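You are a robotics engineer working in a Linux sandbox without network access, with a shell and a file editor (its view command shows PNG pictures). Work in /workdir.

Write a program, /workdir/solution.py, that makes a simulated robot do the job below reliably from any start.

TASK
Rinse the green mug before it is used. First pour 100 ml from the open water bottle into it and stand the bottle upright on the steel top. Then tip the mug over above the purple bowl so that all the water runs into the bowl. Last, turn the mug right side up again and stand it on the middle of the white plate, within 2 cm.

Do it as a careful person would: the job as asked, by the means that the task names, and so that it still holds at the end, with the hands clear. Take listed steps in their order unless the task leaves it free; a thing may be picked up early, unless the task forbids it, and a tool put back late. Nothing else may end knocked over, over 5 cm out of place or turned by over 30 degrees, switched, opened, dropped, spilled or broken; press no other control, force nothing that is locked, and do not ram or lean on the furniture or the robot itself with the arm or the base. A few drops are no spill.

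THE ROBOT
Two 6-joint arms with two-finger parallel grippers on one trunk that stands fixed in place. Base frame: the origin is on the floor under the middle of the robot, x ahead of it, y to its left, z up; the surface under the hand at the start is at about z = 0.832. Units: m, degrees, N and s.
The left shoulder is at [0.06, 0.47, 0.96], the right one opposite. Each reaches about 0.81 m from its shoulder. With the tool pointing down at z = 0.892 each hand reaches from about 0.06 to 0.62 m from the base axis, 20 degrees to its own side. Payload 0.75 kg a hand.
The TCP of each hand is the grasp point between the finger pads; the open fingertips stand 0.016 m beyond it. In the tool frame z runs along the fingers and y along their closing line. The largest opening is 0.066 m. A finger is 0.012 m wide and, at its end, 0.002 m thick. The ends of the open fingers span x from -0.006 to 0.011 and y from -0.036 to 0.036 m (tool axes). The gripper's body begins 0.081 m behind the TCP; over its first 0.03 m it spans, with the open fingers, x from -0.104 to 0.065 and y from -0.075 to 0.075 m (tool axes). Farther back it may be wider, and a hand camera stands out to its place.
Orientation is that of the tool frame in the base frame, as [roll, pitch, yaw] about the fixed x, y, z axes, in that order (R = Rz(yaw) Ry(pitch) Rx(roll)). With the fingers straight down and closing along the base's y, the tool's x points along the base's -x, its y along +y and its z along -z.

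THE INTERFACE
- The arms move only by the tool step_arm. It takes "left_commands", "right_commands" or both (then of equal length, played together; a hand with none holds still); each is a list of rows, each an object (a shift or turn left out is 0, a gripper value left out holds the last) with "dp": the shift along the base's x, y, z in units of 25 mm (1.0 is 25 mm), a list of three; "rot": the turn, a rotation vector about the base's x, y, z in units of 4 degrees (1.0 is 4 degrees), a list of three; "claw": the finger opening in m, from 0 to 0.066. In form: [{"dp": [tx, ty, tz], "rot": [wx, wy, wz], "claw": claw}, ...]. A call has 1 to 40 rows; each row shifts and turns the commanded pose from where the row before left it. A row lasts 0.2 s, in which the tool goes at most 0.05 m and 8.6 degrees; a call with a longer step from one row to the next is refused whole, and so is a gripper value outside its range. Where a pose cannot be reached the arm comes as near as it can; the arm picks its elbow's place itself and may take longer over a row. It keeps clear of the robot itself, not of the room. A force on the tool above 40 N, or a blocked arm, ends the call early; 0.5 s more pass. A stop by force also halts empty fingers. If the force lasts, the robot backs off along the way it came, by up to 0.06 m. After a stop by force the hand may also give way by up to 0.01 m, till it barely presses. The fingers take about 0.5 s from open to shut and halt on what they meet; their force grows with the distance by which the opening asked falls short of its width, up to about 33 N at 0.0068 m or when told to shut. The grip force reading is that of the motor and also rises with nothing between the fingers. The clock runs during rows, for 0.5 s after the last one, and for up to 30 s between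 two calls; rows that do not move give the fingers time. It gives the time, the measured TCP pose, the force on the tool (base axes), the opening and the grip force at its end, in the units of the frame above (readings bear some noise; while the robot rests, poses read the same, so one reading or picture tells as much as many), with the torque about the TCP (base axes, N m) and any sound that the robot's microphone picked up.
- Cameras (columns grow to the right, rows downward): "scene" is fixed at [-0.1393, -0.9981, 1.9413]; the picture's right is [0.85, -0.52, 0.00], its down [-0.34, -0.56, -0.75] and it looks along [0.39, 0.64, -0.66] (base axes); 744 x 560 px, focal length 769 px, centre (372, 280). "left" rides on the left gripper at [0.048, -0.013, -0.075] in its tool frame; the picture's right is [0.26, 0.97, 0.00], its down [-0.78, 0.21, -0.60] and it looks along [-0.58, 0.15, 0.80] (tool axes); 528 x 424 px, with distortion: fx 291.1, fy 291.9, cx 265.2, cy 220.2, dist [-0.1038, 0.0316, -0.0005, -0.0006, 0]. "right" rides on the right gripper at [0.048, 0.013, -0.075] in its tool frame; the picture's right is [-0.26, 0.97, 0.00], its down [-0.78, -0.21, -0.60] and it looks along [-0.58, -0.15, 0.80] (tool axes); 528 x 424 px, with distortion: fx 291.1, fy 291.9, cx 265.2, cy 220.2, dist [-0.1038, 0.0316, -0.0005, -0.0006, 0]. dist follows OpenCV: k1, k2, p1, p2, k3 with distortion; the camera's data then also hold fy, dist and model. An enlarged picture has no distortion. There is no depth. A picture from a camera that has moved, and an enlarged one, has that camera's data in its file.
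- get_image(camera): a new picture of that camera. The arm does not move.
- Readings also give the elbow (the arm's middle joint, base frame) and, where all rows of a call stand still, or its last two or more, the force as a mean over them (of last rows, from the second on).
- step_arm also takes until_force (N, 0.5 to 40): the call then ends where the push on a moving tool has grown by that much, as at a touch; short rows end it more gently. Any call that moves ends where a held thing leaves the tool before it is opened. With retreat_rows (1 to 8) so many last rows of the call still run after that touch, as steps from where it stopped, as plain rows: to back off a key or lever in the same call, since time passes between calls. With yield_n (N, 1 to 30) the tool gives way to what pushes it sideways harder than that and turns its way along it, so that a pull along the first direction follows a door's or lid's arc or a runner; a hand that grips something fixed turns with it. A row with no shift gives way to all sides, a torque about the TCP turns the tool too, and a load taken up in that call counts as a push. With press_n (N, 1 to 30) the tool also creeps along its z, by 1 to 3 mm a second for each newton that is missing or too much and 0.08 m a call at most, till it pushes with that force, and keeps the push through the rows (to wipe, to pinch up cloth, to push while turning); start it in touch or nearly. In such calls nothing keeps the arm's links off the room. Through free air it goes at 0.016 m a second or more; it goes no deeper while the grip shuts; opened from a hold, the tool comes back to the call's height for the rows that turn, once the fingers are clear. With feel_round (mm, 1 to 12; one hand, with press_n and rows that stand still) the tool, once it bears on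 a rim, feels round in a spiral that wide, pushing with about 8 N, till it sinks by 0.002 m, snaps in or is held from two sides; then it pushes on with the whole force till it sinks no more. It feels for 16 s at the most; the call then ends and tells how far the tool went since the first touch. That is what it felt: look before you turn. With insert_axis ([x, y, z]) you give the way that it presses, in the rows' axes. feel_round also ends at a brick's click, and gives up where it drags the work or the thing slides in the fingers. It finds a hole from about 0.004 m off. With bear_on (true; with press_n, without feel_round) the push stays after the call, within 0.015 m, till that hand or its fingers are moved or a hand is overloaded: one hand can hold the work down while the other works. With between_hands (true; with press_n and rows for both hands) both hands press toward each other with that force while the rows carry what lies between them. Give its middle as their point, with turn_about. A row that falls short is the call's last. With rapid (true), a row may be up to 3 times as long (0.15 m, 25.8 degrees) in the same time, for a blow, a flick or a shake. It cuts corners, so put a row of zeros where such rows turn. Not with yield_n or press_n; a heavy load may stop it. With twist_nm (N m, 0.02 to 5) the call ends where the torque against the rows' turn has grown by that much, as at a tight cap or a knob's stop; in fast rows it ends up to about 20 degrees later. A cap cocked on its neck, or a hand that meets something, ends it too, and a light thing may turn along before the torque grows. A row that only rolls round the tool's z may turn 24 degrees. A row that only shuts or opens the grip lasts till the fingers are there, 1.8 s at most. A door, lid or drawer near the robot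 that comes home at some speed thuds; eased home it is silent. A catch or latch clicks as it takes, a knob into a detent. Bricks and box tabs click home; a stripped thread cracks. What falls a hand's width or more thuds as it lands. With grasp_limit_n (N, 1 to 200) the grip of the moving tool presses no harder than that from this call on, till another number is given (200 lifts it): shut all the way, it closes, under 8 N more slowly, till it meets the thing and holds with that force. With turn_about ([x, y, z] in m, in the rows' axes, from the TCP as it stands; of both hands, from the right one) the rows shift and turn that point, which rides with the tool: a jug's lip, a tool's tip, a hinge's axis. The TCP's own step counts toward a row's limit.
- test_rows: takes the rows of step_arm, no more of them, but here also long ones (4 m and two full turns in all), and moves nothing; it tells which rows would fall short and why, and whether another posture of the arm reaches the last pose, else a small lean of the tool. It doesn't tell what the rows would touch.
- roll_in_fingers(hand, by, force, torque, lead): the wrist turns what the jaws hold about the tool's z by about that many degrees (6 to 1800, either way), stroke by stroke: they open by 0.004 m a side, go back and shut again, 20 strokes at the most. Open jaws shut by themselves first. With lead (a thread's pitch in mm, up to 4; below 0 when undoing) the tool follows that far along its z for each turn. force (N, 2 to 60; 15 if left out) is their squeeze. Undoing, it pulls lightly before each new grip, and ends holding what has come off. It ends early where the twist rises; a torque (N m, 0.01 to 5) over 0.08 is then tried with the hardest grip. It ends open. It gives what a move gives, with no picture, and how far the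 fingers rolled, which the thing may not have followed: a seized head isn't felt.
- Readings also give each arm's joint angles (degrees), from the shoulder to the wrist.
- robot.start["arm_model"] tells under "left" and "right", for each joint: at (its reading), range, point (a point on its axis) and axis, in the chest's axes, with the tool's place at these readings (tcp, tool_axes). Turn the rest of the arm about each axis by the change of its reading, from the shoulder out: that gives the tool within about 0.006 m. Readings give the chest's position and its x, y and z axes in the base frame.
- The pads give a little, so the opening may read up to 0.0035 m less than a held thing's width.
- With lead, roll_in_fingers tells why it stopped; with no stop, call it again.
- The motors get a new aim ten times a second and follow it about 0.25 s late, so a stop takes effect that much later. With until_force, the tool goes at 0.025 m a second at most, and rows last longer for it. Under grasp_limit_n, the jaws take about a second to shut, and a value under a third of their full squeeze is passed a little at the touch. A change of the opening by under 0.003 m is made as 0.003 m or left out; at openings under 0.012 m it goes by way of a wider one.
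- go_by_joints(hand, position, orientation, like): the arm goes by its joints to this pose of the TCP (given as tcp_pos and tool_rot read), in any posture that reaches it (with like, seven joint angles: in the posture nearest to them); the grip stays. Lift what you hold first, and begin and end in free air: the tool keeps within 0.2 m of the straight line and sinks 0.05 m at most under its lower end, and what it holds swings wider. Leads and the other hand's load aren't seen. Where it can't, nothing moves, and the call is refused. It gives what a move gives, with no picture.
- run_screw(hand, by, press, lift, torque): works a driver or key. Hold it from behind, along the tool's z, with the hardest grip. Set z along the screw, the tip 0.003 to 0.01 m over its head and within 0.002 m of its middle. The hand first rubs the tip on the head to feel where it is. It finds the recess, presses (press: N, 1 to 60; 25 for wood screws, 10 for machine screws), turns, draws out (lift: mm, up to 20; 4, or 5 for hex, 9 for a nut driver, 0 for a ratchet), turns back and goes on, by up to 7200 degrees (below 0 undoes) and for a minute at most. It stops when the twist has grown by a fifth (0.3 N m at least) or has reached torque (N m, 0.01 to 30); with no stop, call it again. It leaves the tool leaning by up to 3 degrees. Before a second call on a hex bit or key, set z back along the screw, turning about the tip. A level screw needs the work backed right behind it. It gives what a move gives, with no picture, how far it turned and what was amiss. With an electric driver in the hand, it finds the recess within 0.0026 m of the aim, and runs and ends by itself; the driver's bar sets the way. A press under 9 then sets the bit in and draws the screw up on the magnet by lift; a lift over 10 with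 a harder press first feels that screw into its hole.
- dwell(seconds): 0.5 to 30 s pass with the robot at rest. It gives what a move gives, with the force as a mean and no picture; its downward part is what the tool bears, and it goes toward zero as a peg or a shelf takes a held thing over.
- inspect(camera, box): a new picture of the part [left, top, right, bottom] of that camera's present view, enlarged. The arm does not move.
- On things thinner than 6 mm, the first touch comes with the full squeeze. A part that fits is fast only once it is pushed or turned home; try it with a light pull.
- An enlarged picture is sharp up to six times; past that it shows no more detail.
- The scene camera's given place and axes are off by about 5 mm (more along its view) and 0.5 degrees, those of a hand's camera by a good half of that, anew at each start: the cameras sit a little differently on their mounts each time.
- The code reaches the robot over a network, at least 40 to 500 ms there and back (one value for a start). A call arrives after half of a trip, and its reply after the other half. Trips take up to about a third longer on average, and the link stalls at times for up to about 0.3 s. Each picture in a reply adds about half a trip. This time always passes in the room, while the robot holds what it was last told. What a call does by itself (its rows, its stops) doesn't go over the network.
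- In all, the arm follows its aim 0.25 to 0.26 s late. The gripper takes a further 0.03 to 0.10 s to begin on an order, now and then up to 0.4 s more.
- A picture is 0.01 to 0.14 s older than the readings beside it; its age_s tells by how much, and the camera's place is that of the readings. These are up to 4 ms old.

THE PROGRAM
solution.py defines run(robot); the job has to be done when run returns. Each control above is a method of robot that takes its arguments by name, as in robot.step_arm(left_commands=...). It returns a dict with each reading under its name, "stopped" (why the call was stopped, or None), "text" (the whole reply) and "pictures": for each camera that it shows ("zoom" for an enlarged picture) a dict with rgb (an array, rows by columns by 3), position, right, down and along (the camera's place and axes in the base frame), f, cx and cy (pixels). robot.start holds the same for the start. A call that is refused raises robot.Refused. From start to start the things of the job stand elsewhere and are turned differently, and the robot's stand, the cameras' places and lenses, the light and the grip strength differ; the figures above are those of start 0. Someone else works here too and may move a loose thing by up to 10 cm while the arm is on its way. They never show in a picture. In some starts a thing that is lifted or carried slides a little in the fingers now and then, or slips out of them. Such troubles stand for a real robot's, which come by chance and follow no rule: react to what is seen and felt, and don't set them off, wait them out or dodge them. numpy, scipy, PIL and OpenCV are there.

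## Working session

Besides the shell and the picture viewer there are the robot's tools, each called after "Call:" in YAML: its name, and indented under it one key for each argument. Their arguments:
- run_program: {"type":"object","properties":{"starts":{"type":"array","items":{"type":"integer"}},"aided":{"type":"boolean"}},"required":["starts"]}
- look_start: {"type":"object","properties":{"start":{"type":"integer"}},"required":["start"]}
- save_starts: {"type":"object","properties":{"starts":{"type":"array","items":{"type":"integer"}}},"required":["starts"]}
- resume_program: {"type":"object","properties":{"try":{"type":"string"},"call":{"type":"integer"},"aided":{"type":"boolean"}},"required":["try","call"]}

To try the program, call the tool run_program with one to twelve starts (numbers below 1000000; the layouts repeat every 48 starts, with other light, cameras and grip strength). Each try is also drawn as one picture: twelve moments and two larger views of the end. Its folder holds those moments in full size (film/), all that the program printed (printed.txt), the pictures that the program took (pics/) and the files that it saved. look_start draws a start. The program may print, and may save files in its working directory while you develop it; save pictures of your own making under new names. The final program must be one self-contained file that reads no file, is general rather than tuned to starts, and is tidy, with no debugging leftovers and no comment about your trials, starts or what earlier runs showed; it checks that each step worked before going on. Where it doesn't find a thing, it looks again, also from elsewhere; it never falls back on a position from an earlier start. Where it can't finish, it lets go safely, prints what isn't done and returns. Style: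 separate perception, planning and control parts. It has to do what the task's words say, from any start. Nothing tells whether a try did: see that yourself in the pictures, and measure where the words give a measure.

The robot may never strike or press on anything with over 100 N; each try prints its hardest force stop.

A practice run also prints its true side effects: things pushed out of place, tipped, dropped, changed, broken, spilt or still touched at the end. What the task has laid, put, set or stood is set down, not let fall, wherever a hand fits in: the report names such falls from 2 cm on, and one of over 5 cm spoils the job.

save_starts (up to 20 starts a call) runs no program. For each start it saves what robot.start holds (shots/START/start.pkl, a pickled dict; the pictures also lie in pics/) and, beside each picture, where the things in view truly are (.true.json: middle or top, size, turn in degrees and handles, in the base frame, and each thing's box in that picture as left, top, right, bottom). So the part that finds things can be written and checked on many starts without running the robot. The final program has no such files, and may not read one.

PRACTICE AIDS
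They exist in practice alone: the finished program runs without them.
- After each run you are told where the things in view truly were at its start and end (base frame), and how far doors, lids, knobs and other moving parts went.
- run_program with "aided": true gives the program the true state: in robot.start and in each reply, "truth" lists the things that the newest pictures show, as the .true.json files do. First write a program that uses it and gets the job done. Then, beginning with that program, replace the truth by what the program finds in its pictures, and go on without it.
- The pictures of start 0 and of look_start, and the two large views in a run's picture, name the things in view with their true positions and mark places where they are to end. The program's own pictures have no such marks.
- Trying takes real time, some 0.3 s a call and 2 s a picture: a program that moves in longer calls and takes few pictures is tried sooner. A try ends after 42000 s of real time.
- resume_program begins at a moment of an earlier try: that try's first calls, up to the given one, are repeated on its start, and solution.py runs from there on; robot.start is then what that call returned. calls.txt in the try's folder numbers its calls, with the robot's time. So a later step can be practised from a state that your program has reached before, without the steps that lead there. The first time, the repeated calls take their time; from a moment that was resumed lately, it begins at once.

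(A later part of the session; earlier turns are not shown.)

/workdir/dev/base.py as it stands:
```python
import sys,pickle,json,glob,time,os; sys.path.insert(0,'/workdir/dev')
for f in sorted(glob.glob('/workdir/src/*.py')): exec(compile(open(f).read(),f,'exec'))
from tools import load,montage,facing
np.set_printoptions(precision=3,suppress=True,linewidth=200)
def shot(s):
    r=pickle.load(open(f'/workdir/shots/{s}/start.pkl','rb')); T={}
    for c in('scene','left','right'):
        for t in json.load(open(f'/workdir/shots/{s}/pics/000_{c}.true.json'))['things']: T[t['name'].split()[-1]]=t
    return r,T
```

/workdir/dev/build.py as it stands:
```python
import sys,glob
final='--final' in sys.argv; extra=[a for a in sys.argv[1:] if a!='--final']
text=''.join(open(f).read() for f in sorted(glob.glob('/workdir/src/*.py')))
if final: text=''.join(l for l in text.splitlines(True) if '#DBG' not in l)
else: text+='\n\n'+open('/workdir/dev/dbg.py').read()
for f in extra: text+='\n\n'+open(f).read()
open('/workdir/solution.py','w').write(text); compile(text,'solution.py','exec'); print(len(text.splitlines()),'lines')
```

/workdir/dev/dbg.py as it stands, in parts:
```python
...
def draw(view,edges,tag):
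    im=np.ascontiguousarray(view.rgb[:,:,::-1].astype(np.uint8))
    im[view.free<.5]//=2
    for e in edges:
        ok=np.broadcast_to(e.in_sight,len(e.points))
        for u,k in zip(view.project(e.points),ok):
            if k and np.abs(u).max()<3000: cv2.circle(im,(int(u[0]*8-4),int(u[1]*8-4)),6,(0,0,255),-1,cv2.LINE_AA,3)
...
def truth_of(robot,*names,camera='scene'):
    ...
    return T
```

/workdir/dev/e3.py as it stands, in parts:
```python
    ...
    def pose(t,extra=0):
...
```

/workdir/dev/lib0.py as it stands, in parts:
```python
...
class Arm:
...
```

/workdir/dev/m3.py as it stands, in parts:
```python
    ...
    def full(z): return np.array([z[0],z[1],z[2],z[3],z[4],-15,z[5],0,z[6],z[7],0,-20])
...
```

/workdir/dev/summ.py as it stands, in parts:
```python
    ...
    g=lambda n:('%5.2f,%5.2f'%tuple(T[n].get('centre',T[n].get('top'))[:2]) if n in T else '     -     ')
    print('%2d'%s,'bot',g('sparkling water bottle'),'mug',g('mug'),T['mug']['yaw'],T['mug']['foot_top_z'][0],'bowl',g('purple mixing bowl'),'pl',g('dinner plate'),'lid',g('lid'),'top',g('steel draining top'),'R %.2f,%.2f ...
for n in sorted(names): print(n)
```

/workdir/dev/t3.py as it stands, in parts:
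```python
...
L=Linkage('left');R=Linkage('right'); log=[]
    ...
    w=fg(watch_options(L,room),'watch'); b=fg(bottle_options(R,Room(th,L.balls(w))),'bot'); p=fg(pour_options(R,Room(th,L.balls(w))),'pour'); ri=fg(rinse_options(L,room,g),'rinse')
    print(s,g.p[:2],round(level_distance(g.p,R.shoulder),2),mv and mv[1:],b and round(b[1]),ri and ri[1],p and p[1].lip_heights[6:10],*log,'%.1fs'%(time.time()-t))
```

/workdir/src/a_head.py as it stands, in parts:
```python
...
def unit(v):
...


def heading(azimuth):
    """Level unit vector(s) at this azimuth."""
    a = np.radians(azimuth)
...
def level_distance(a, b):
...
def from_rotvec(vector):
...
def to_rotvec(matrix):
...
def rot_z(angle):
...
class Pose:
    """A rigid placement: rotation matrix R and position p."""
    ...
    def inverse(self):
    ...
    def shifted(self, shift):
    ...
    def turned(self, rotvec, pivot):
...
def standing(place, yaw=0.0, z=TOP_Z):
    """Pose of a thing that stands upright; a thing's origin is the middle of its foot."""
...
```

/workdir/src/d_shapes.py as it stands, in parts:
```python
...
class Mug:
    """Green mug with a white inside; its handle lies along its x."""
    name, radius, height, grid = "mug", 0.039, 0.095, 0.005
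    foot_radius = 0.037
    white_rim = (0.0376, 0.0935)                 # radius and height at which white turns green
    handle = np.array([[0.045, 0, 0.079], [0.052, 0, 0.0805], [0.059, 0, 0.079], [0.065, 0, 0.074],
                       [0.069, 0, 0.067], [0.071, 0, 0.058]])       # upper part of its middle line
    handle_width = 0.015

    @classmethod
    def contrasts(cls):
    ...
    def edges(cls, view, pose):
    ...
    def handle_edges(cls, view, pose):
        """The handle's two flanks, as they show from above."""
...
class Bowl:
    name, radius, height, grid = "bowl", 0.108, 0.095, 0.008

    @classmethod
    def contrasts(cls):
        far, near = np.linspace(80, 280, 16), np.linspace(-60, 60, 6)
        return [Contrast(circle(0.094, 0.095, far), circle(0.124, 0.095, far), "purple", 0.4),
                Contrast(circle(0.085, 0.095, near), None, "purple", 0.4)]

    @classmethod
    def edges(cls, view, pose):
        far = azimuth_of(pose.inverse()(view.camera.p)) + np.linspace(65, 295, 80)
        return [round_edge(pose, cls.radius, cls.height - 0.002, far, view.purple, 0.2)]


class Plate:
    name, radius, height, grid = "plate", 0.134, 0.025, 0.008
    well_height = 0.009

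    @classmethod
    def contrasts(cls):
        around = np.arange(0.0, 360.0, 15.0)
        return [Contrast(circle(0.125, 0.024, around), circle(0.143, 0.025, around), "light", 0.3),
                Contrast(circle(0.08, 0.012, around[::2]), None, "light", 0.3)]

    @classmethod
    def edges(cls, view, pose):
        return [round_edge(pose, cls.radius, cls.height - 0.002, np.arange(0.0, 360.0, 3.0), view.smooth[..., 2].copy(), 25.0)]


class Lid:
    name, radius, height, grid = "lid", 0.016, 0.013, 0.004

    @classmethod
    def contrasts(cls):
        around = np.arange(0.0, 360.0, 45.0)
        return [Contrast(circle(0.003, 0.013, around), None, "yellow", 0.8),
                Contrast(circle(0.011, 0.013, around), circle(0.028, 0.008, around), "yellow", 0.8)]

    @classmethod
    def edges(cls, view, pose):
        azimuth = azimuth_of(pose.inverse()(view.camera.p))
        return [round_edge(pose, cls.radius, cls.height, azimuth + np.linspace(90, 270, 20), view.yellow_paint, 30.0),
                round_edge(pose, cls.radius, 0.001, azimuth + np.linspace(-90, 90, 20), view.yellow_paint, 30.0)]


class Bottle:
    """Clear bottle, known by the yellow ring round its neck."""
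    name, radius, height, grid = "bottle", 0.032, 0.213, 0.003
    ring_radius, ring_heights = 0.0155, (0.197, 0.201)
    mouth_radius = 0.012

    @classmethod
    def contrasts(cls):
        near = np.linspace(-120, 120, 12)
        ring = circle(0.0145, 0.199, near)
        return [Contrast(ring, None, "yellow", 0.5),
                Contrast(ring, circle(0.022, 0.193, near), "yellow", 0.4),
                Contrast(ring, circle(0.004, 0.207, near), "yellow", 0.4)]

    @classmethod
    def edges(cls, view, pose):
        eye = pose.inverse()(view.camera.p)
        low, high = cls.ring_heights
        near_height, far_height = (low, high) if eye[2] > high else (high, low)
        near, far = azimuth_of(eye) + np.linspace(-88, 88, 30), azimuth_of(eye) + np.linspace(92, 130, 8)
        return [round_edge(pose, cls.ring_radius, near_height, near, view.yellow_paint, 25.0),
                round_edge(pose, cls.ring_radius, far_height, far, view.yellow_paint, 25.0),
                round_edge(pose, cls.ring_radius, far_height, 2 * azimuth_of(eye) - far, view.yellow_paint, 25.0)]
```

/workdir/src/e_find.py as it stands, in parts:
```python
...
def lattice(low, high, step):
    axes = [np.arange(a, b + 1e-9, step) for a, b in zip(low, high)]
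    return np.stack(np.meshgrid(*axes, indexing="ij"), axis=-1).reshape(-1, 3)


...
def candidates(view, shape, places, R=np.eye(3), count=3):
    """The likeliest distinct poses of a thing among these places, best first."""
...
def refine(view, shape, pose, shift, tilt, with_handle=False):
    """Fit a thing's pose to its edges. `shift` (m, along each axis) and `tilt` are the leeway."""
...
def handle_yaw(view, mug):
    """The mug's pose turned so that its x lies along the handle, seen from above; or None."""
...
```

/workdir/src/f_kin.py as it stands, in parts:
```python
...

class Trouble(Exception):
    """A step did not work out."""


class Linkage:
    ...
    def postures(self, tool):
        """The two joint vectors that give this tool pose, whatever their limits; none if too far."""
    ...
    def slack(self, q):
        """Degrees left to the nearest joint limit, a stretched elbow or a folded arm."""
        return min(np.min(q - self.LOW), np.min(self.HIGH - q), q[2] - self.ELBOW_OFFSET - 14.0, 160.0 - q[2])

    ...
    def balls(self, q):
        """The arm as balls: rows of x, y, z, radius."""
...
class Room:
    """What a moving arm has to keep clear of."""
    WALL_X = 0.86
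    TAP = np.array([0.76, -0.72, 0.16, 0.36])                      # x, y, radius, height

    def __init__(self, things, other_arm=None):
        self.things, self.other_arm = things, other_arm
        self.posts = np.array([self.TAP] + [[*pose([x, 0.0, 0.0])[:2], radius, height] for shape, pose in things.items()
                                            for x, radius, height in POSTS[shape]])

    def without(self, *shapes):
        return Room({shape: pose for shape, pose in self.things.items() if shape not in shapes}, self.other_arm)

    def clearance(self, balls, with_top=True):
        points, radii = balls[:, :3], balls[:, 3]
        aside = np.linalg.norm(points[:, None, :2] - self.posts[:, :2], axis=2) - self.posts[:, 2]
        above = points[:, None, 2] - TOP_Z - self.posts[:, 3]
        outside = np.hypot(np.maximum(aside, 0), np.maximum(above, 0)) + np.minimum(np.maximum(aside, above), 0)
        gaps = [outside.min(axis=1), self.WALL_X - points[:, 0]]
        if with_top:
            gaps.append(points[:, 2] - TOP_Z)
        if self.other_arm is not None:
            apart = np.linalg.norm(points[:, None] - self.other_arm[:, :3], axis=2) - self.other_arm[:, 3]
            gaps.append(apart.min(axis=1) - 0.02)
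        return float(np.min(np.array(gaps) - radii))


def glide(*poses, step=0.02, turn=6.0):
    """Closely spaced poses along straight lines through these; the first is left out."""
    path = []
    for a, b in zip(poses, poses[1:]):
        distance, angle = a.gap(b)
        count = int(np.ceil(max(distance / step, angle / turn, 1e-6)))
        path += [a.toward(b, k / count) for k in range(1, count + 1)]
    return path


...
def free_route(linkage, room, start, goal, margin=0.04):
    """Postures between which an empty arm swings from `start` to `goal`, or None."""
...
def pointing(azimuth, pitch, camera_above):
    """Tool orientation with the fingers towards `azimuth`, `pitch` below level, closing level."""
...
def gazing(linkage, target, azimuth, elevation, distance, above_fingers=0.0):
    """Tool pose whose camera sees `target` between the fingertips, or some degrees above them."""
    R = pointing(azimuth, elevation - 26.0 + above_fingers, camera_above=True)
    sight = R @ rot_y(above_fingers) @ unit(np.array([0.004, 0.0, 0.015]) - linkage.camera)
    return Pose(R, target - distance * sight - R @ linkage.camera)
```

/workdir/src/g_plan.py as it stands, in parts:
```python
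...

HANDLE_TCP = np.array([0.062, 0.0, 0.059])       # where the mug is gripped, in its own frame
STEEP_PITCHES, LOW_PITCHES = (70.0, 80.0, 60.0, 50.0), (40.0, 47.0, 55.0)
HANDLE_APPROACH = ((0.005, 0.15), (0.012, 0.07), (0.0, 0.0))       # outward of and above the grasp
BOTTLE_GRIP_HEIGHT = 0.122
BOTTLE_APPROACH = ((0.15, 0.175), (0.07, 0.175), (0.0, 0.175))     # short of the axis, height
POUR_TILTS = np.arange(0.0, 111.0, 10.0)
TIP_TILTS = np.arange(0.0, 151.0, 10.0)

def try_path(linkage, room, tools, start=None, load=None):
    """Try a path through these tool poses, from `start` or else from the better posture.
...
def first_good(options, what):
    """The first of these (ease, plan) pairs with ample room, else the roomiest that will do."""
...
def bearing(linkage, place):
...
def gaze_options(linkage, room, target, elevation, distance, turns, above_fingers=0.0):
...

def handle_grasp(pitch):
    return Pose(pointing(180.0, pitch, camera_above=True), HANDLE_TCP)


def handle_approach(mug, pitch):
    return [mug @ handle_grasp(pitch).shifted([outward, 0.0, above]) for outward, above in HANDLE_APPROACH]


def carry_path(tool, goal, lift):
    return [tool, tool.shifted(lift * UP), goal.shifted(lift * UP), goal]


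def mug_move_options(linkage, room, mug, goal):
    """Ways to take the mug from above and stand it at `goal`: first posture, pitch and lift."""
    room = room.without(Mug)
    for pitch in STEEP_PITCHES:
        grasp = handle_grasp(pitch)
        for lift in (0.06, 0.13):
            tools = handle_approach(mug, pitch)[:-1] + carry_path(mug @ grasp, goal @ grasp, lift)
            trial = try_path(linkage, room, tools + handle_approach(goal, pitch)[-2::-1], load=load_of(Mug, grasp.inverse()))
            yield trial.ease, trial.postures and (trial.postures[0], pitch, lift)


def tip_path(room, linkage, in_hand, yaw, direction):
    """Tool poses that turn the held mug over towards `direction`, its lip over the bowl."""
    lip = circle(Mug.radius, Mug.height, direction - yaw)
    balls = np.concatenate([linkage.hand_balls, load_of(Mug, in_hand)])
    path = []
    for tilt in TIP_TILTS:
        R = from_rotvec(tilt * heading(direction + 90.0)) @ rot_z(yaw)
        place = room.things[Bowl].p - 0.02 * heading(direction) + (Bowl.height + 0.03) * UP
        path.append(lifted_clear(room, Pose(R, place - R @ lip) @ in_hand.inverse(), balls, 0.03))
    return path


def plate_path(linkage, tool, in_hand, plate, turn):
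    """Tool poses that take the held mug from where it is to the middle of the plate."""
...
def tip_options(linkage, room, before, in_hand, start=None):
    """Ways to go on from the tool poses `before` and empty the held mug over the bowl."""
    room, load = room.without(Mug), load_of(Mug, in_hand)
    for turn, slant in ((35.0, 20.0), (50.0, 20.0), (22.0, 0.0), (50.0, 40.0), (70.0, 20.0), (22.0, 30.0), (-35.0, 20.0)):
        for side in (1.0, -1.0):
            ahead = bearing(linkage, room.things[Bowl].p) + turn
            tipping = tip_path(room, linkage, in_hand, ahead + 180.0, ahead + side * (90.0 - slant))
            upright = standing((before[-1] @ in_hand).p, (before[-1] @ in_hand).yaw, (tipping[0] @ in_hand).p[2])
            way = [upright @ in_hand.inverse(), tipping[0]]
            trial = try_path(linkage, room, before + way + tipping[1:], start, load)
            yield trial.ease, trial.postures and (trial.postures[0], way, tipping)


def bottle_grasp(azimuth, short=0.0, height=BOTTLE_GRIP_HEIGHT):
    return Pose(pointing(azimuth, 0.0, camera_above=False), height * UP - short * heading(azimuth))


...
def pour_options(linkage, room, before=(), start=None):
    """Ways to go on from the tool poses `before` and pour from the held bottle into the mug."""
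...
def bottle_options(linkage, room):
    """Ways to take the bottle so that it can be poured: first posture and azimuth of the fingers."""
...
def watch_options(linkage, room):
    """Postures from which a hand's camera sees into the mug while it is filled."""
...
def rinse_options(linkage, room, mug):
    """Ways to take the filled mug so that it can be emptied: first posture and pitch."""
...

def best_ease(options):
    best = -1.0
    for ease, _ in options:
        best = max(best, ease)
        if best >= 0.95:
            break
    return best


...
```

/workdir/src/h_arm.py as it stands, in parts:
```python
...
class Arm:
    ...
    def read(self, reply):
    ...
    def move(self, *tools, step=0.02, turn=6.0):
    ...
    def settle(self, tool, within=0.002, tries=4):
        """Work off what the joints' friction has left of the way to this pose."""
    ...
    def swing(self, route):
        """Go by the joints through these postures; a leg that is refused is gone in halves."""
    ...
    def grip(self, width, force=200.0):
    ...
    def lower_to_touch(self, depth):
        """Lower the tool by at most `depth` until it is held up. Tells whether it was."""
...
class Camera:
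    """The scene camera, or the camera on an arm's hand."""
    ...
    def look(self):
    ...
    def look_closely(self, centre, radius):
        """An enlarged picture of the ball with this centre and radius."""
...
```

```bash
cd /workdir; python3 - <<'E'
s=open('src/g_plan.py').read()
s=s.replace("TIP_TILTS = np.arange(0.0, 151.0, 10.0)","TIP_TILTS = np.arange(0.0, 141.0, 10.0)")
s=s.replace('''def tip_path(room, linkage, in_hand, yaw, direction):''','''def tip_path(room, linkage, in_hand, yaw, direction, short):''')
s=s.replace('''    path = []
    for tilt in TIP_TILTS:
        R = from_rotvec(tilt * heading(direction + 90.0)) @ rot_z(yaw)
        place = room.things[Bowl].p - 0.02 * heading(direction) + (Bowl.height + 0.03) * UP
''','''    bowl, path = room.things[Bowl].p, []
    for tilt in TIP_TILTS:
        R = from_rotvec(tilt * heading(direction + 90.0)) @ rot_z(yaw)
        back = (short + 0.07 * max(0.0, 1.0 - tilt / 45.0)) * heading(bearing(linkage, bowl))
        place = bowl - back - 0.012 * heading(direction) + (Bowl.height + 0.03) * UP
''')
a=s.index("    for turn, slant in ((35.0"); b=s.index("def bottle_grasp")
s=s[:a]+'''    for short, slant, turn, side in TIPS:
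        ahead = bearing(linkage, room.things[Bowl].p) + side * turn
        tipping = tip_path(room, linkage, in_hand, ahead + 180.0, ahead - side * (90.0 - slant), short)
        upright = standing((before[-1] @ in_hand).p, (before[-1] @ in_hand).yaw, (tipping[0] @ in_hand).p[2])
        way = [upright @ in_hand.inverse(), tipping[0]]
        trial = try_path(linkage, room, before + way + tipping[1:], start, load)
        yield trial.ease, trial.postures and (trial.postures[0], way, tipping)


'''+s[b:]
open('src/g_plan.py','w').write(s)
s=open('src/f_kin.py').read()
s=s.replace("    WALL_X = 0.86\n","    WALL_X = 0.875\n")
open('src/f_kin.py','w').write(s)
E
cat > dev/t4.py <<'E'
src=open('/workdir/dev/t3.py').read().split("if __name__")[0]; exec(src)
import itertools
TIPS=list(itertools.product((0,.025),(0,-15,15),(12,20,30,45,60),(1,)))
E=[]
B=[(.53,.28),(.57,.2),(.56,.345),(.665,.037),(.68,.11),(.7,.2),(.752,.19),(.776,.336),(.72,.15),(.77,.12),(.72,.05),(.65,.4),(.5,.35)]
for b in B:
    room=Room({Bowl:standing(b)}); e=[]
    for m in((.33,.15),(.55,.0)):
        M=standing(m,bearing(L,np.array([*m,0]))+220)
        e.append([x[0] for x in tip_options(L,room,handle_approach(M,40),handle_grasp(40).inverse())] if level_distance(m,b)>.2 else np.full(len(TIPS),2))
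    E.append(np.min(e,0))
print(B)
for t,e in zip(TIPS,np.array(E).T): print(t,' '.join('%4.1f'%x for x in e))
E
python3 dev/t4.py | cut -c1-190
```

```text
[(0.53, 0.28), (0.57, 0.2), (0.56, 0.345), (0.665, 0.037), (0.68, 0.11), (0.7, 0.2), (0.752, 0.19), (0.776, 0.336), (0.72, 0.15), (0.77, 0.12), (0.72, 0.05), (0.65, 0.4), (0.5, 0.35)]
(0, 0, 12, 1)  1.1  1.1  1.1  1.1  1.1  1.1  1.1  1.1  1.1 -1.0 -1.0  1.1  1.1
(0, 0, 20, 1)  0.7  0.8  0.6  0.6  1.1  1.1  0.5  1.1  1.0 -1.0 -1.0  1.0  1.0
(0, 0, 30, 1) -1.0  0.3 -1.0 -1.0 -1.0  1.0 -1.0 -1.0 -1.0 -1.0 -1.0  0.5  0.3
(0, 0, 45, 1) -1.0 -1.0 -1.0 -1.0 -1.0 -1.0 -1.0 -1.0 -1.0 -1.0 -1.0 -1.0 -1.0
(0, 0, 60, 1) -1.0 -1.0 -1.0 -1.0 -1.0 -1.0 -1.0 -1.0 -1.0 -1.0 -1.0 -1.0 -1.0
(0, -15, 12, 1)  1.1  1.1  1.1  1.1  1.1  1.1  1.1  1.1  1.1 -1.0  0.9  1.1  1.1
(0, -15, 20, 1)  1.1  1.1  1.1  1.1  1.1  1.1  1.1  1.1  1.1 -1.0  0.6  1.1  1.1
(0, -15, 30, 1)  1.1  1.1  1.1  1.1  1.1  1.1  1.1  1.1  1.1 -1.0 -1.0  1.1  1.1
(0, -15, 45, 1)  1.1  0.5  1.0 -1.0 -1.0  1.1 -1.0 -1.0 -1.0 -1.0 -1.0  0.4  1.1
(0, -15, 60, 1) -1.0 -1.0 -1.0 -1.0 -1.0 -1.0 -1.0 -1.0 -1.0 -1.0 -1.0 -1.0  0.3
(0, 15, 12, 1) -1.0  0.4 -1.0 -1.0 -1.0  0.1 -1.0 -1.0 -1.0 -1.0 -1.0  0.5 -1.0
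(0, 15, 20, 1) -1.0 -1.0 -1.0 -1.0 -1.0 -1.0 -1.0 -1.0 -1.0 -1.0 -1.0  0.0 -1.0
(0, 15, 30, 1) -1.0 -1.0 -1.0 -1.0 -1.0 -1.0 -1.0 -1.0 -1.0 -1.0 -1.0 -1.0 -1.0
(0, 15, 45, 1) -1.0 -1.0 -1.0 -1.0 -1.0 -1.0 -1.0 -1.0 -1.0 -1.0 -1.0 -1.0 -1.0
(0, 15, 60, 1) -1.0 -1.0 -1.0 -1.0 -1.0 -1.0 -1.0 -1.0 -1.0 -1.0 -1.0 -1.0 -1.0
(0.025, 0, 12, 1)  1.1  1.1  1.1  1.1  1.1  1.1  1.1  1.1  1.1  0.5  0.8  1.0  1.1
(0.025, 0, 20, 1)  1.1  0.5  1.0  1.1  1.1  1.1  1.1  1.1  1.1 -1.0 -1.0  0.6  1.1
(0.025, 0, 30, 1)  0.3 -0.0  0.2 -1.0  1.0  1.1 -1.0  0.6  0.4 -1.0 -1.0  0.2  0.8
(0.025, 0, 45, 1) -1.0 -1.0 -1.0 -1.0 -1.0 -1.0 -1.0 -1.0 -1.0 -1.0 -1.0 -1.0 -1.0
(0.025, 0, 60, 1) -1.0 -1.0 -1.0 -1.0 -1.0 -1.0 -1.0 -1.0 -1.0 -1.0 -1.0 -1.0 -1.0
(0.025, -15, 12, 1)  1.1  1.1  1.1  1.1  1.1  1.1  1.1  1.1  1.1  1.1  1.1  1.1  1.1
(0.025, -15, 20, 1)  1.1  1.1  1.1  1.1  1.1  1.1  1.1  1.1  1.1  1.1  1.1  1.1  1.1
(0.025, -15, 30, 1)  1.1  1.1  1.1  1.1  1.1  1.1  1.1  1.1  1.1 -1.0  0.6  1.1  1.1
(0.025, -15, 45, 1)  1.1  0.8  1.1 -1.0  1.1  1.1 -1.0  0.8  0.3 -1.0 -1.0  0.7  0.8
(0.025, -15, 60, 1)  0.1 -1.0  0.0 -1.0 -1.0 -1.0 -1.0 -1.0 -1.0 -1.0 -1.0 -1.0  0.3
(0.025, 15, 12, 1) -1.0  0.2 -1.0 -1.0  0.2  1.0 -1.0 -1.0 -1.0 -1.0 -1.0  0.3 -1.0
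(0.025, 15, 20, 1) -1.0 -1.0 -1.0 -1.0 -1.0 -1.0 -1.0 -1.0 -1.0 -1.0 -1.0 -1.0 -1.0
(0.025, 15, 30, 1) -1.0 -1.0 -1.0 -1.0 -1.0 -1.0 -1.0 -1.0 -1.0 -1.0 -1.0 -1.0 -1.0
(0.025, 15, 45, 1) -1.0 -1.0 -1.0 -1.0 -1.0 -1.0 -1.0 -1.0 -1.0 -1.0 -1.0 -1.0 -1.0
(0.025, 15, 60, 1) -1.0 -1.0 -1.0 -1.0 -1.0 -1.0 -1.0 -1.0 -1.0 -1.0 -1.0 -1.0 -1.0
```

```bash
cd /workdir; python3 - <<'E'
s=open('src/g_plan.py').read()
s=s.replace("TIP_TILTS = np.arange(0.0, 141.0, 10.0)\n","""TIP_TILTS = np.arange(0.0, 141.0, 10.0)
TIPS = ((0.0, 0.0, 12.0, 1), (0.0, -15.0, 20.0, 1), (0.025, -15.0, 15.0, 1),       # short of the bowl's middle,
        (0.04, -15.0, 12.0, 1), (0.0, 0.0, 12.0, -1), (0.025, -15.0, 15.0, -1))     # slant, turn of the hand, side
""")
open('src/g_plan.py','w').write(s)
E
ls src; python3 dev/t3.py 'range(48)' | sed 's/\[0\.[0-9 .]*\] place/place/' | awk '{print}' | cut -c1-170
```

```text
a_head.py
c_view.py
d_shapes.py
e_find.py
f_kin.py
g_plan.py
h_arm.py
0 [0.251 0.093] 0.59 (80.0, 0.06) -54 40.0 place 1.00/1 move 1.56/3 watch 3.62/1 bot 1.05/6 pour 1.03/1 rinse 1.09/1 1.0s
1 [0.353 0.16 ] 0.69 (70.0, 0.06) -18 40.0 place 1.00/1 move 1.59/1 watch 3.67/1 bot 1.01/4 pour 1.07/1 rinse 1.09/1 0.8s
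2 [ 0.36  -0.104] 0.47 (60.0, 0.06) -28 40.0 place 1.00/5 move 1.11/5 watch 3.36/1 bot 1.23/6 pour 1.17/1 rinse 1.09/1 1.0s
3 [0.559 0.027] 0.7 (50.0, 0.06) -21 47.0 place 1.00/7 move 1.06/7 watch 3.39/1 bot 0.58/4 pour 1.45/1 rinse 1.04/8 1.5s
4 [0.273 0.184] 0.69 (70.0, 0.06) 67 40.0 place 1.00/1 move 1.59/1 watch 2.93/1 bot 1.03/1 pour 1.03/1 rinse 1.09/1 0.3s
5 [0.387 0.25 ] 0.79 (70.0, 0.06) -6 40.0 place 1.00/3 move 1.59/1 watch 3.29/1 bot 1.03/6 pour 1.03/2 rinse 1.09/1 1.4s
6 [0.371 0.145] 0.69 (80.0, 0.06) -50 40.0 place 1.00/1 move 1.56/3 watch 3.85/1 bot 1.03/4 pour 1.03/1 rinse 1.09/1 0.8s
7 [0.439 0.218] 0.79 (70.0, 0.06) 49 40.0 place 1.00/1 move 1.59/1 watch 3.82/1 bot 0.83/6 pour 0.84/5 rinse 1.09/1 1.4s
8 [0.367 0.186] 0.72 (70.0, 0.06) -39 40.0 place 1.00/1 move 1.59/1 watch 3.57/1 bot 1.02/6 pour 1.03/1 rinse 1.09/1 1.0s
9 [0.33  0.127] 0.66 (80.0, 0.06) -48 40.0 place 0.54/20 move 0.54/8 watch 3.80/1 bot 1.04/4 pour 1.03/1 rinse 1.09/1 1.8s
10 [0.31  0.195] 0.71 (70.0, 0.06) -41 40.0 place 1.00/1 move 1.59/1 watch 3.06/1 bot 1.01/4 pour 1.03/1 rinse 1.09/1 0.6s
11 [ 0.244 -0.11 ] 0.4 (70.0, 0.06) 77 40.0 place 1.00/1 move 1.11/1 watch 3.35/1 bot 0.37/5 pour 1.45/3 rinse 1.09/1 0.7s
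12 [ 0.328 -0.09 ] 0.46 (70.0, 0.06) -11 40.0 place 1.00/1 move 1.25/1 watch 3.35/1 bot 1.07/6 pour 1.45/1 rinse 1.09/1 0.8s
13 [0.258 0.224] 0.72 (70.0, 0.06) -6 40.0 place 0.99/1 move 1.59/1 watch 2.64/1 bot 1.05/6 pour 1.03/1 rinse 0.99/1 1.0s
14 [0.257 0.147] 0.65 (70.0, 0.06) -20 40.0 place 1.00/1 move 1.59/1 watch 3.13/1 bot 1.05/4 pour 1.03/1 rinse 1.09/1 0.7s
15 [0.418 0.237] 0.79 (70.0, 0.06) -29 40.0 place 1.00/1 move 1.59/1 watch 3.68/1 bot 0.75/4 pour 0.75/5 rinse 1.09/1 1.1s
16 [0.373 0.203] 0.74 (70.0, 0.06) -34 40.0 place 1.00/1 move 1.59/1 watch 3.48/1 bot 0.98/4 pour 1.03/2 rinse 1.09/1 0.9s
17 [0.358 0.171] 0.71 (70.0, 0.06) -28 40.0 place 1.00/1 move 1.59/1 watch 3.61/1 bot 1.03/4 pour 1.03/1 rinse 1.09/1 0.7s
18 [0.43  0.227] 0.79 (70.0, 0.06) -39 40.0 place 1.00/3 move 1.59/1 watch 3.88/1 bot 0.69/4 pour 0.69/5 rinse 1.09/1 1.4s
19 [0.368 0.181] 0.72 (70.0, 0.06) -32 40.0 place 1.00/1 move 1.59/1 watch 3.62/1 bot 1.03/4 pour 1.02/1 rinse 1.09/1 0.9s
20 ['place -1.00/20']
21 [0.258 0.099] 0.6 (70.0, 0.06) -13 40.0 place 1.00/1 move 1.59/1 watch 3.59/1 bot 1.05/4 pour 1.05/1 rinse 1.09/1 0.7s
22 ['place -1.00/20']
23 [0.416 0.23 ] 0.79 (70.0, 0.06) -20 40.0 place 1.00/1 move 1.59/1 watch 3.71/1 bot 1.03/6 pour 1.03/2 rinse 1.09/1 1.3s
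24 [0.325 0.169] 0.69 (70.0, 0.06) -24 40.0 place 1.00/1 move 1.59/1 watch 3.36/1 bot 1.05/4 pour 1.03/1 rinse 1.09/1 0.6s
25 [0.382 0.244] 0.78 (70.0, 0.06) -21 40.0 place 1.00/3 move 1.59/1 watch 3.28/1 bot 1.03/4 pour 1.03/2 rinse 1.09/1 1.0s
26 [0.388 0.239] 0.78 (70.0, 0.06) -27 40.0 place 1.00/9 move 1.17/1 watch 3.37/1 bot 1.03/6 pour 1.03/2 rinse 1.09/1 1.7s
27 [0.413 0.24 ] 0.79 (70.0, 0.06) -25 40.0 place 1.00/1 move 1.59/1 watch 3.60/1 bot 1.03/4 pour 1.03/2 rinse 1.09/1 0.9s
28 [0.557 0.016] 0.7 (50.0, 0.06) -28 47.0 place 1.00/1 move 1.25/7 watch 3.40/1 bot 0.60/6 pour 1.45/1 rinse 1.04/8 1.3s
29 [0.37  0.186] 0.73 (70.0, 0.06) 52 40.0 place 1.00/1 move 1.59/1 watch 3.59/1 bot 0.98/1 pour 1.03/1 rinse 1.09/1 0.3s
30 ['place -1.00/20']
31 [0.372 0.265] 0.8 (70.0, 0.06) -18 40.0 place 0.98/7 move 1.17/1 watch 3.08/1 bot 0.98/6 pour 0.98/2 rinse 1.09/1 1.7s
32 [0.344 0.25 ] 0.77 (70.0, 0.06) 82 40.0 place 0.96/9 move 1.32/1 watch 2.95/1 bot 1.03/1 pour 0.96/1 rinse 1.09/1 0.8s
33 [0.352 0.183] 0.72 (70.0, 0.06) -40 40.0 place 1.00/1 move 1.47/1 watch 3.46/1 bot 1.03/6 pour 1.03/1 rinse 1.09/1 1.0s
34 [0.397 0.19 ] 0.74 (70.0, 0.06) -11 40.0 place 0.99/1 move 1.59/1 watch 3.82/1 bot 0.99/4 pour 0.99/2 rinse 1.09/1 1.1s
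35 [0.422 0.214] 0.77 (70.0, 0.06) 50 40.0 place 1.00/1 move 1.25/1 watch 3.89/1 bot 1.01/1 pour 1.01/1 rinse 1.09/1 0.3s
36 [0.353 0.17 ] 0.7 (70.0, 0.06) -31 40.0 place 1.00/1 move 1.59/1 watch 3.58/1 bot 1.03/4 pour 1.03/1 rinse 1.09/1 0.6s
37 [0.365 0.166] 0.71 (70.0, 0.06) -47 40.0 place 1.00/1 move 1.59/1 watch 3.72/1 bot 1.03/4 pour 1.05/1 rinse 1.09/1 0.9s
38 [ 0.293 -0.117] 0.42 (60.0, 0.06) -18 40.0 place 1.00/1 move 1.25/5 watch 3.35/1 bot 0.25/4 pour 1.08/1 rinse 1.09/1 0.6s
39 [0.368 0.204] 0.74 (70.0, 0.06) 53 40.0 place 1.00/1 move 1.59/1 watch 3.43/1 bot 1.03/1 pour 1.03/1 rinse 1.09/1 0.3s
40 [0.256 0.189] 0.69 (70.0, 0.06) -38 40.0 place 1.00/1 move 1.59/1 watch 2.81/1 bot 1.05/4 pour 1.02/1 rinse 1.09/1 0.8s
41 [ 0.305 -0.162] 0.39 (50.0, 0.06) 59 40.0 place 1.00/1 move 1.08/7 watch 3.41/1 bot 0.66/5 pour 1.31/3 rinse 1.09/1 0.7s
42 [0.308 0.19 ] 0.71 (70.0, 0.06) -22 40.0 place 1.00/1 move 1.32/1 watch 3.08/1 bot 1.03/6 pour 1.03/1 rinse 1.09/1 1.3s
43 [0.272 0.17 ] 0.67 (70.0, 0.06) -10 40.0 place 1.00/1 move 1.59/1 watch 3.02/1 bot 1.05/4 pour 1.04/1 rinse 1.09/1 0.7s
44 [0.341 0.27 ] 0.79 (70.0, 0.06) 18 40.0 place 1.00/7 move 1.59/1 watch 2.83/1 bot 1.03/5 pour 1.03/2 rinse 1.09/1 1.4s
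45 [0.268 0.19 ] 0.69 (70.0, 0.06) 60 40.0 place 1.00/1 move 1.59/1 watch 2.86/1 bot 1.05/1 pour 1.02/1 rinse 1.09/1 0.3s
46 [ 0.304 -0.112] 0.43 (60.0, 0.06) -16 40.0 place 1.00/1 move 1.25/5 watch 3.35/1 bot 0.44/4 pour 1.28/1 rinse 1.09/1 0.6s
47 [0.376 0.149] 0.69 (80.0, 0.06) 55 40.0 place 1.00/1 move 1.40/3 watch 3.85/1 bot 1.04/1 pour 1.03/1 rinse 1.09/1 0.3s
```

```bash
cd /workdir; python3 - <<'E'
s=open('src/f_kin.py').read()
s=s.replace('''        """Degrees left to the nearest joint limit, a stretched elbow or a folded arm."""
        return min(np.min(q - self.LOW), np.min(self.HIGH - q), q[2] - self.ELBOW_OFFSET - 14.0, 160.0 - q[2])''','''        """Degrees left to the nearest joint limit; 2.5 mm of unused reach count as one."""
        span = (self.UPPER_ARM + self.FOREARM) * np.cos(np.radians(q[2] - self.ELBOW_OFFSET) / 2)
        return min(np.min(q - self.LOW), np.min(self.HIGH - q), (0.603 - span) / 0.0025, 160.0 - q[2])''')
open('src/f_kin.py','w').write(s)
s=open('src/g_plan.py').read()
s=s.replace("(70.0, 80.0, 60.0, 50.0), (40.0","(70.0, 80.0, 60.0, 50.0, 42.0), (40.0")
a=s.index("def best_ease")
s=s[:a]+'''def best_ease(options, enough=0.95):
    best = -1.0
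    for ease, _ in options:
        best = max(best, ease)
        if best >= enough:
            break
    return best


def filling_ease(left, right, room, mug):
    """How well the mug can be filled, watched and taken up again where it stands."""
    room = Room({**room.things, Mug: mug})
    if any(best_ease(options, 0.3) < 0.3 for options in (pour_options(right, room), watch_options(left, room),
                                                         rinse_options(left, room, mug))):
        return -1.0
    return best_ease(bottle_options(right, room))


def filling_place_options(left, right, room):
    """Free places on the top, between the things, at which the mug can be filled."""
    mug, others = room.things[Mug], room.without(Mug)
    centres = np.array([pose.p for pose in room.things.values()])
    places = lattice(np.minimum(centres.min(axis=0), [SAFE_FRONT_X, 1.0, 1.0]), centres.max(axis=0), 0.015)
    gaps = np.array([others.clearance(np.array([[*place, Mug.radius]]), with_top=False) for place in places])

    def distances(point):
        return np.linalg.norm((places - point)[:, :2], axis=1)

    cost = (0.3 * distances(mug.p) + 3.0 * np.maximum(0.06 - gaps, 0.0)
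            + 2.5 * np.maximum(distances(right.shoulder) - 0.70, 0.0) + 2.0 * np.maximum(distances(left.shoulder) - 0.64, 0.0)
            + 2.0 * np.maximum(0.24 - distances(room.things[Bottle].p), 0.0))
    cost[gaps < 0.03] = np.inf
    for _ in range(14):
        if np.isinf(cost.min()):
            return
        place, gap = places[np.argmin(cost)], gaps[np.argmin(cost)]
        cost[distances(place) < 0.04] = np.inf
        for turn in (40.0, 65.0, 20.0):
            goal = standing(place, bearing(left, place) + 180.0 + turn)
            ease = min(best_ease(mug_move_options(left, room, mug, goal)), gap / 0.045)
            if ease > 0.3:
                yield min(ease, filling_ease(left, right, room, goal)), goal
                break
'''
s=s.replace("HANDLE_TCP =","SAFE_FRONT_X = 0.32                              # the top surely reaches this near\nHANDLE_TCP =")
open('src/g_plan.py','w').write(s)
s=open('dev/t3.py').read()
a=s.index("    print(s,g.p[:2]")
s=s[:a]+"    print(s,g.p[:2],round(level_distance(g.p,R.shoulder),2),round(level_distance(g.p,th[Plate].p)-.172,3),mv and mv[1:],b and round(b[1]),ri and ri[1],*[l for l in log if float(l.split()[1].split('/')[0])<.95],'%.0fs'%(time.time()-t))\n"
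open('dev/t3.py','w').write(s)
E
(python3 dev/t3.py 'range(0,24)' > /tmp/a.txt & python3 dev/t3.py 'range(24,48)' > /tmp/b.txt; wait); cat /tmp/a.txt /tmp/b.txt | cut -c1-150
```

```text
0 [0.251 0.113] 0.61 0.105 (80.0, 0.06) -54 40.0 2s
1 [0.303 0.185] 0.7 0.08 (70.0, 0.06) -18 40.0 1s
2 [ 0.455 -0.119] 0.53 0.04 (50.0, 0.06) -28 47.0 place 0.86/12 move 0.92/10 bot 0.59/6 rinse 0.93/18 7s
3 [0.319 0.272] 0.79 0.062 (70.0, 0.06) -21 40.0 1s
4 [0.273 0.204] 0.71 0.067 (70.0, 0.06) 67 40.0 0s
5 [0.267 0.215] 0.72 0.061 (70.0, 0.06) -6 40.0 2s
6 [0.365 0.155] 0.7 0.083 (80.0, 0.06) -50 40.0 1s
7 [0.335 0.168] 0.69 0.067 (70.0, 0.06) -41 40.0 1s
8 [0.287 0.191] 0.7 0.08 (70.0, 0.06) -39 40.0 1s
9 ['place -1.00/0']
10 [0.31  0.185] 0.7 0.053 (70.0, 0.06) -41 40.0 1s
11 [0.244 0.26 ] 0.75 0.06 (70.0, 0.06) -13 55.0 rinse 0.85/18 2s
12 [0.588 0.075] 0.76 0.054 (50.0, 0.06) 79 47.0 bot 0.31/6 5s
13 [0.258 0.214] 0.71 0.053 (70.0, 0.06) -6 40.0 1s
14 [0.257 0.197] 0.7 0.108 (70.0, 0.06) -20 40.0 1s
15 [0.298 0.217] 0.73 0.053 (70.0, 0.06) -29 40.0 1s
16 [0.273 0.198] 0.7 0.063 (70.0, 0.06) -34 40.0 1s
17 [0.278 0.191] 0.7 0.098 (70.0, 0.06) -28 40.0 1s
18 [0.25  0.227] 0.72 0.052 (70.0, 0.06) -39 47.0 1s
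19 [0.32  0.176] 0.7 0.058 (70.0, 0.06) -32 40.0 1s
20 [0.32  0.286] 0.8 0.057 (70.0, 0.06) 13 40.0 place 0.85/10 bot 0.85/6 pour 0.85/5 3s
21 [0.288 0.189] 0.7 0.107 (70.0, 0.06) -13 40.0 1s
22 [0.635 0.045] 0.77 0.051 (50.0, 0.06) 72 47.0 place 0.74/11 move 0.74/10 2s
23 [0.316 0.23 ] 0.75 0.057 (70.0, 0.06) -20 40.0 1s
24 [0.305 0.174] 0.69 0.077 (70.0, 0.06) -24 40.0 1s
25 [0.32  0.239] 0.76 0.065 (70.0, 0.06) -21 40.0 1s
26 [0.32  0.234] 0.75 0.051 (70.0, 0.06) -27 40.0 2s
27 [0.32 0.21] 0.73 0.054 (70.0, 0.06) -25 40.0 1s
28 [0.547 0.031] 0.7 0.059 (50.0, 0.06) -28 47.0 bot 0.71/6 2s
29 [0.32  0.181] 0.7 0.064 (70.0, 0.06) 52 40.0 0s
30 [0.635 0.027] 0.76 0.041 (42.0, 0.06) 77 47.0 place 0.61/9 move 0.61/10 rinse 0.71/12 3s
31 [0.32 0.28] 0.79 0.061 (70.0, 0.06) -18 40.0 2s
32 [0.32  0.265] 0.78 0.061 (70.0, 0.06) 82 40.0 0s
33 [0.335 0.173] 0.7 0.06 (70.0, 0.06) -40 40.0 2s
34 [0.257 0.2  ] 0.7 0.066 (70.0, 0.06) -11 40.0 1s
35 [0.32  0.169] 0.69 0.067 (70.0, 0.06) 50 40.0 0s
36 [0.273 0.195] 0.7 0.104 (70.0, 0.06) -31 40.0 1s
37 [0.32  0.176] 0.7 0.077 (70.0, 0.06) -47 40.0 1s
38 [0.293 0.283] 0.79 0.061 (70.0, 0.06) -18 55.0 1s
39 [0.32  0.184] 0.7 0.057 (70.0, 0.06) 53 40.0 0s
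40 [0.256 0.189] 0.69 0.069 (70.0, 0.06) -38 40.0 1s
41 [0.305 0.258] 0.77 0.062 (70.0, 0.06) -31 40.0 1s
42 [0.308 0.2  ] 0.71 0.06 (70.0, 0.06) -22 40.0 2s
43 [0.302 0.185] 0.7 0.062 (70.0, 0.06) -10 40.0 1s
44 [0.32 0.26] 0.77 0.061 (70.0, 0.06) 78 40.0 0s
45 [0.268 0.2  ] 0.7 0.072 (70.0, 0.06) 60 40.0 0s
46 [0.304 0.263] 0.77 0.051 (70.0, 0.06) -16 40.0 1s
47 [0.365 0.159] 0.7 0.079 (80.0, 0.06) 55 40.0 place 0.60/8 move 0.60/10 2s
```

```bash
cd /workdir; python3 - <<'E'
s=open('src/g_plan.py').read()
s=s.replace('''HANDLE_TCP = np.array([0.062, 0.0, 0.059])       # where the mug is gripped, in its own frame
''','')
s=s.replace("(70.0, 80.0, 60.0, 50.0, 42.0), (40.0","(70.0, 80.0, 60.0, 90.0, 50.0, 42.0), (40.0")
s=s.replace('''HANDLE_APPROACH = ((0.005, 0.15), (0.012, 0.07), (0.0, 0.0))       # outward of and above the grasp
''','')
a=s.index("def handle_grasp"); b=s.index("def carry_path")
s=s[:a]+'''def handle_grasp(pitch):
    """Tool pose, in the mug's frame, with the fingers flat along the handle's two flanks."""
    R = pointing(180.0, pitch, camera_above=True)
    fingertip = [np.interp(pitch, [40.0, 70.0, 90.0], values) for values in ([0.050, 0.054, 0.064], [0, 0, 0], [0.05, 0.046, 0.042])]
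    return Pose(R, fingertip - R @ FINGERTIP)


def handle_approach(linkage, mug, pitch):
    """Two tool poses that show rim and handle, one just above the handle, and the grasp."""
    grasp, sight = handle_grasp(pitch), pointing(180.0, pitch + 22.0, camera_above=True)[:, 2]
    looks = [Pose(grasp.R, [0.015, 0.0, 0.09] - distance * sight - grasp.R @ (linkage.camera * [1, 0, 1])) for distance in (0.185, 0.145)]
    return [mug @ tool for tool in (*looks, grasp.shifted([0.012, 0.0, 0.05]), grasp)]


'''+s[b:]
s=s.replace("handle_approach(mug,","handle_approach(linkage, mug,").replace("handle_approach(goal,","handle_approach(linkage, goal,")
open('src/g_plan.py','w').write(s)
s=open('src/f_kin.py').read()
s=s.replace("unit(np.array([0.004, 0.0, 0.015]) - linkage.camera)","unit(FINGERTIP - linkage.camera)")
s=s.replace('''class Trouble(Exception):''','''FINGERTIP = np.array([0.004, 0.0, 0.015])        # midway between the fingers' ends, in the tool frame


class Trouble(Exception):''')
open('src/f_kin.py','w').write(s)
E
cat > src/i_job.py <<'E'


# ======================================================================================
# Control: the job
# ======================================================================================

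WORK_AREA = ([0.17, -0.58, TOP_Z], [0.88, 0.55, TOP_Z])
LOOKOUTS = {"left": ((0.33, 0.27), (0.42, 0.0), (0.66, 0.22)),      # middles of what a hand's camera surveys
            "right": ((0.36, -0.27), (0.42, -0.05), (0.36, -0.42))}
HANDLE_OPENING = 0.05


class Lost(Trouble):
    """A thing is not, or no longer, where it was expected."""


def levelled(view, pose):
    """Where on the top a thing stands, taking its seeming tilt for an error of the camera."""
    upright = pose.turned(np.degrees(np.cross(pose.axis, UP)), view.camera.p)
    return standing(upright.p, upright.yaw)


class Job:
    def __init__(self, robot):
        self.left, self.right = Arm(robot, "left"), Arm(robot, "right")
        self.scene = Camera(robot)
        self.cameras = {arm: Camera(robot, arm) for arm in (self.left, self.right)}
        self.things = {}

    def room(self, arm):
        return Room(dict(self.things), (self.right if arm is self.left else self.left).balls())

    def go_to(self, arm, posture):
        route = free_route(arm.linkage, self.room(arm), arm.joints, posture)
        if route is None:
            raise Trouble(f"the {arm.side} arm has no free way")
        arm.swing(route)

    # ---- looking ----

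    def sight(self, camera, shape, places, R=np.eye(3), view=None):
        """The thing's pose as this camera sees it among these places, or None."""
        view = view or camera.look()
        shift, tilt = ([0.02, 0.02, 0.0005], 0.3) if camera is self.scene else (0.02, 4.0)
        for guess in candidates(view, shape, places, R):
            close = camera.look_closely(guess(0.85 * shape.height * UP), shape.view_radius)
            fit = refine(close, shape, guess, shift, tilt)
            print("  sight", camera.name, shape.name, round(guess.score, 2), guess.p, "fit", fit.value.p, round(fit.value.tilt, 1), round(fit.support, 2), fit.spread * [1e3, 1e3, 1e3, 1, 1, 1])  #DBG
            draw(close, shape.edges(close, fit.value), shape.name)  #DBG
            if fit.support > 0.55:
                return fit.value
        return None

    def sight_near(self, camera, shape, pose, reach=0.13):
        """Look for a thing around where it was; a hand's camera also sees it too high or low."""
        spread = np.array([reach, reach, 0.0 if camera is self.scene else 0.03])
        places = pose.p + lattice(-spread, spread, [shape.grid, shape.grid, 0.015])
        return self.sight(camera, shape, places)

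    def find(self, shape):
        """Search for a thing with the scene camera, then with the hands' cameras."""
        self.things.pop(shape, None)
        pose = self.sight(self.scene, shape, lattice(*WORK_AREA, shape.grid))
        if pose is None:
            raise Trouble(f"the {shape.name} was not found")
        self.things[shape] = standing(pose.p)

    def look_at_handle(self):
        """Find how the mug is turned, from above."""
        arm, camera, mug = self.left, self.cameras[self.left], self.things[Mug]
        self.go_to(arm, first_good(gaze_options(arm.linkage, self.room(arm), mug(0.09 * UP), 76.0, 0.27,
                                                (35.0, 60.0, 20.0, -35.0), above_fingers=9.0), "look at the mug"))
        seen = self.sight_near(camera, Mug, mug)
        if seen is None:
            raise Lost("the mug is not where it was")
        view = camera.look_closely(seen(0.08 * UP), 0.085)
        seen = handle_yaw(view, seen)
        if seen is None:
            raise Lost("the mug's handle does not show")
        draw(view, Mug.edges(view, seen) + Mug.handle_edges(view, seen), "handle")  #DBG
        self.things[Mug] = standing(mug.p, seen.yaw)
        return seen

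    # ---- the mug ----

    def take_mug(self, posture, pitch, seen):
        """Grip the mug by its handle. Gives its pose in the tool frame."""
        arm, camera = self.left, self.cameras[self.left]
        self.go_to(arm, posture)
        for stage in (1, 2):
            body = self.sight_near(camera, Mug, seen, 0.13 if stage == 1 else 0.03)
            if body is None:
                raise Lost("the mug is not where it was")
            view = camera.look_closely(body(0.08 * UP), 0.085)
            fit = refine(view, Mug, handle_yaw(view, body), 0.003, 1.0, with_handle=True)
            seen = fit.value
            print("  handle", seen.p, seen.yaw, to_rotvec(seen.R @ rot_z(-seen.yaw)), fit.support, fit.spread * [1e3, 1e3, 1e3, 1, 1, 1])  #DBG
            draw(view, Mug.edges(view, seen) + Mug.handle_edges(view, seen), "handle")  #DBG
            tools = handle_approach(arm.linkage, seen, pitch)
            if stage == 1:
                arm.move(tools[1])
                arm.settle(tools[1], within=0.004)
        arm.grip(HANDLE_OPENING)
        arm.move(tools[2])
        arm.settle(tools[2], within=0.004)
        arm.move(tools[3], step=0.01)
        arm.settle(tools[3])
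        camera.look()  #DBG
        in_hand = arm.pose.inverse() @ seen
        arm.grip(0.0)
        print("  gripped", arm.width)  #DBG
        return in_hand
E
python3 - <<'E'
s=open('/workdir/src/d_shapes.py').read()
for a,b in (('"mug", 0.039, 0.095, 0.005','0.062'),('"bowl", 0.108, 0.095, 0.008','0.135'),('"plate", 0.134, 0.025, 0.008','0.16'),('"lid", 0.016, 0.013, 0.004','0.035'),('"bottle", 0.032, 0.213, 0.003','0.05')):
    s=s.replace('name, radius, height, grid = '+a,'name, radius, height, grid, view_radius = '+a+', '+b)
open('/workdir/src/d_shapes.py','w').write(s)
s=open('/workdir/src/e_find.py').read()
s=s.replace("axes = [np.arange(a, b + 1e-9, step) for a, b in zip(low, high)]","axes = [np.arange(a, b + 1e-9, c) for a, b, c in zip(low, high, np.broadcast_to(step, 3))]")
open('/workdir/src/e_find.py','w').write(s)
E
cat > dev/p1.py <<'E'
def rel_truth(robot,arm,tag):
    T=truth_of(robot); m=T.get('mug',{}); print('  ',tag,'tool',arm.pose.p,'w',arm.width,'F',arm.force,'mug',m.get('centre'),m.get('yaw'),m.get('tilt'),m.get('foot_top_z'),m.get('handles'))
def run(robot):
    j=Job(robot); L=j.left; cam=j.cameras[L]
    T=truth_of(robot,'mug','plate','bowl','bottle')
    for s in (Mug,Plate,Bowl,Lid): j.find(s)
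    j.things[Bottle]=standing(T['bottle']['centre'])
    seen=j.look_at_handle()
    goal=first_good(filling_place_options(L.linkage,j.right.linkage,j.room(L)),'place')
    q,pitch,lift=first_good(mug_move_options(L.linkage,j.room(L),j.things[Mug],goal),'move'); print(goal.p,goal.yaw,pitch,lift)
    ih=j.take_mug(q,pitch,seen); cam.look(); rel_truth(robot,L,'gripped')
    t0=L.pose; tg=(goal@j.things[Mug].inverse())@t0
    P=carry_path(t0,tg,lift); L.move(P[1],step=.01); cam.look(); rel_truth(robot,L,'lifted')
    L.move(P[2]); L.settle(P[2],.004); cam.look(); rel_truth(robot,L,'carried')
    L.move(tg.shifted(.025*UP),step=.01); print(L.lower_to_touch(.05)); cam.look(); rel_truth(robot,L,'down')
    L.grip(HANDLE_OPENING); seen=L.pose@ih; L.move(*handle_approach(L.linkage,seen,pitch)[-2::-1]); rel_truth(robot,L,'left')
    j.things[Mug]=goal; L.grip(.066)
    j.go_to(L,first_good(watch_options(L.linkage,j.room(L)),'watch')); j.sight_near(cam,Mug,goal)
    q,pitch=first_good(rinse_options(L.linkage,j.room(L),goal),'rinse')
    ih=j.take_mug(q,pitch,goal); cam.look(); rel_truth(robot,L,'gripped')
    _,way,tip=first_good(tip_options(L.linkage,j.room(L),[L.pose],ih,L.joints),'tip')
    L.move(L.pose.shifted(.04*UP),step=.01); cam.look(); rel_truth(robot,L,'lifted')
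    L.move(*way); cam.look(); rel_truth(robot,L,'over')
    L.move(*tip[1:10],turn=4); cam.look(); rel_truth(robot,L,'90')
    L.move(*tip[10:],turn=4); cam.look(); rel_truth(robot,L,'140')
    L.move(*tip[::-1]); cam.look(); rel_truth(robot,L,'back')
    P=plate_path(L.linkage,L.pose,ih,j.things[Plate],30); L.move(*P[1:3]); L.settle(P[2],.004); cam.look(); rel_truth(robot,L,'plate')
    L.move(P[3].shifted(.025*UP),step=.01); print(L.lower_to_touch(.05)); cam.look(); rel_truth(robot,L,'down')
    L.grip(HANDLE_OPENING); seen=L.pose@ih; L.move(*handle_approach(L.linkage,seen,pitch)[-2::-1]); rel_truth(robot,L,'left')
E
python3 dev/build.py dev/p1.py; python3 dev/t3.py '[9,47,2,12,22,30,28,11,0,6]'
```

```text
1215 lines
9 [0.335 0.127] 0.66 0.071 (80.0, 0.06) -48 40.0 1s
47 [0.365 0.159] 0.7 0.079 (70.0, 0.06) 55 40.0 0s
2 [ 0.395 -0.119] 0.49 0.038 (50.0, 0.06) -28 40.0 place 0.81/12 move 0.81/12 5s
12 [0.588 0.075] 0.76 0.054 (50.0, 0.06) 79 47.0 bot 0.31/6 5s
22 [ 0.32  -0.075] 0.47 0.032 (50.0, 0.06) 72 40.0 place 0.69/12 2s
30 [0.635 0.027] 0.76 0.041 (50.0, 0.06) 77 47.0 place 0.60/11 move 0.60/12 rinse 0.94/12 3s
28 [0.547 0.031] 0.7 0.059 (50.0, 0.06) -28 47.0 bot 0.71/6 1s
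11 [0.244 0.26 ] 0.75 0.06 (70.0, 0.06) -13 55.0 rinse 0.83/18 2s
0 [0.251 0.113] 0.61 0.105 (70.0, 0.06) -54 40.0 1s
6 [0.365 0.155] 0.7 0.083 (70.0, 0.06) -50 40.0 1s
```

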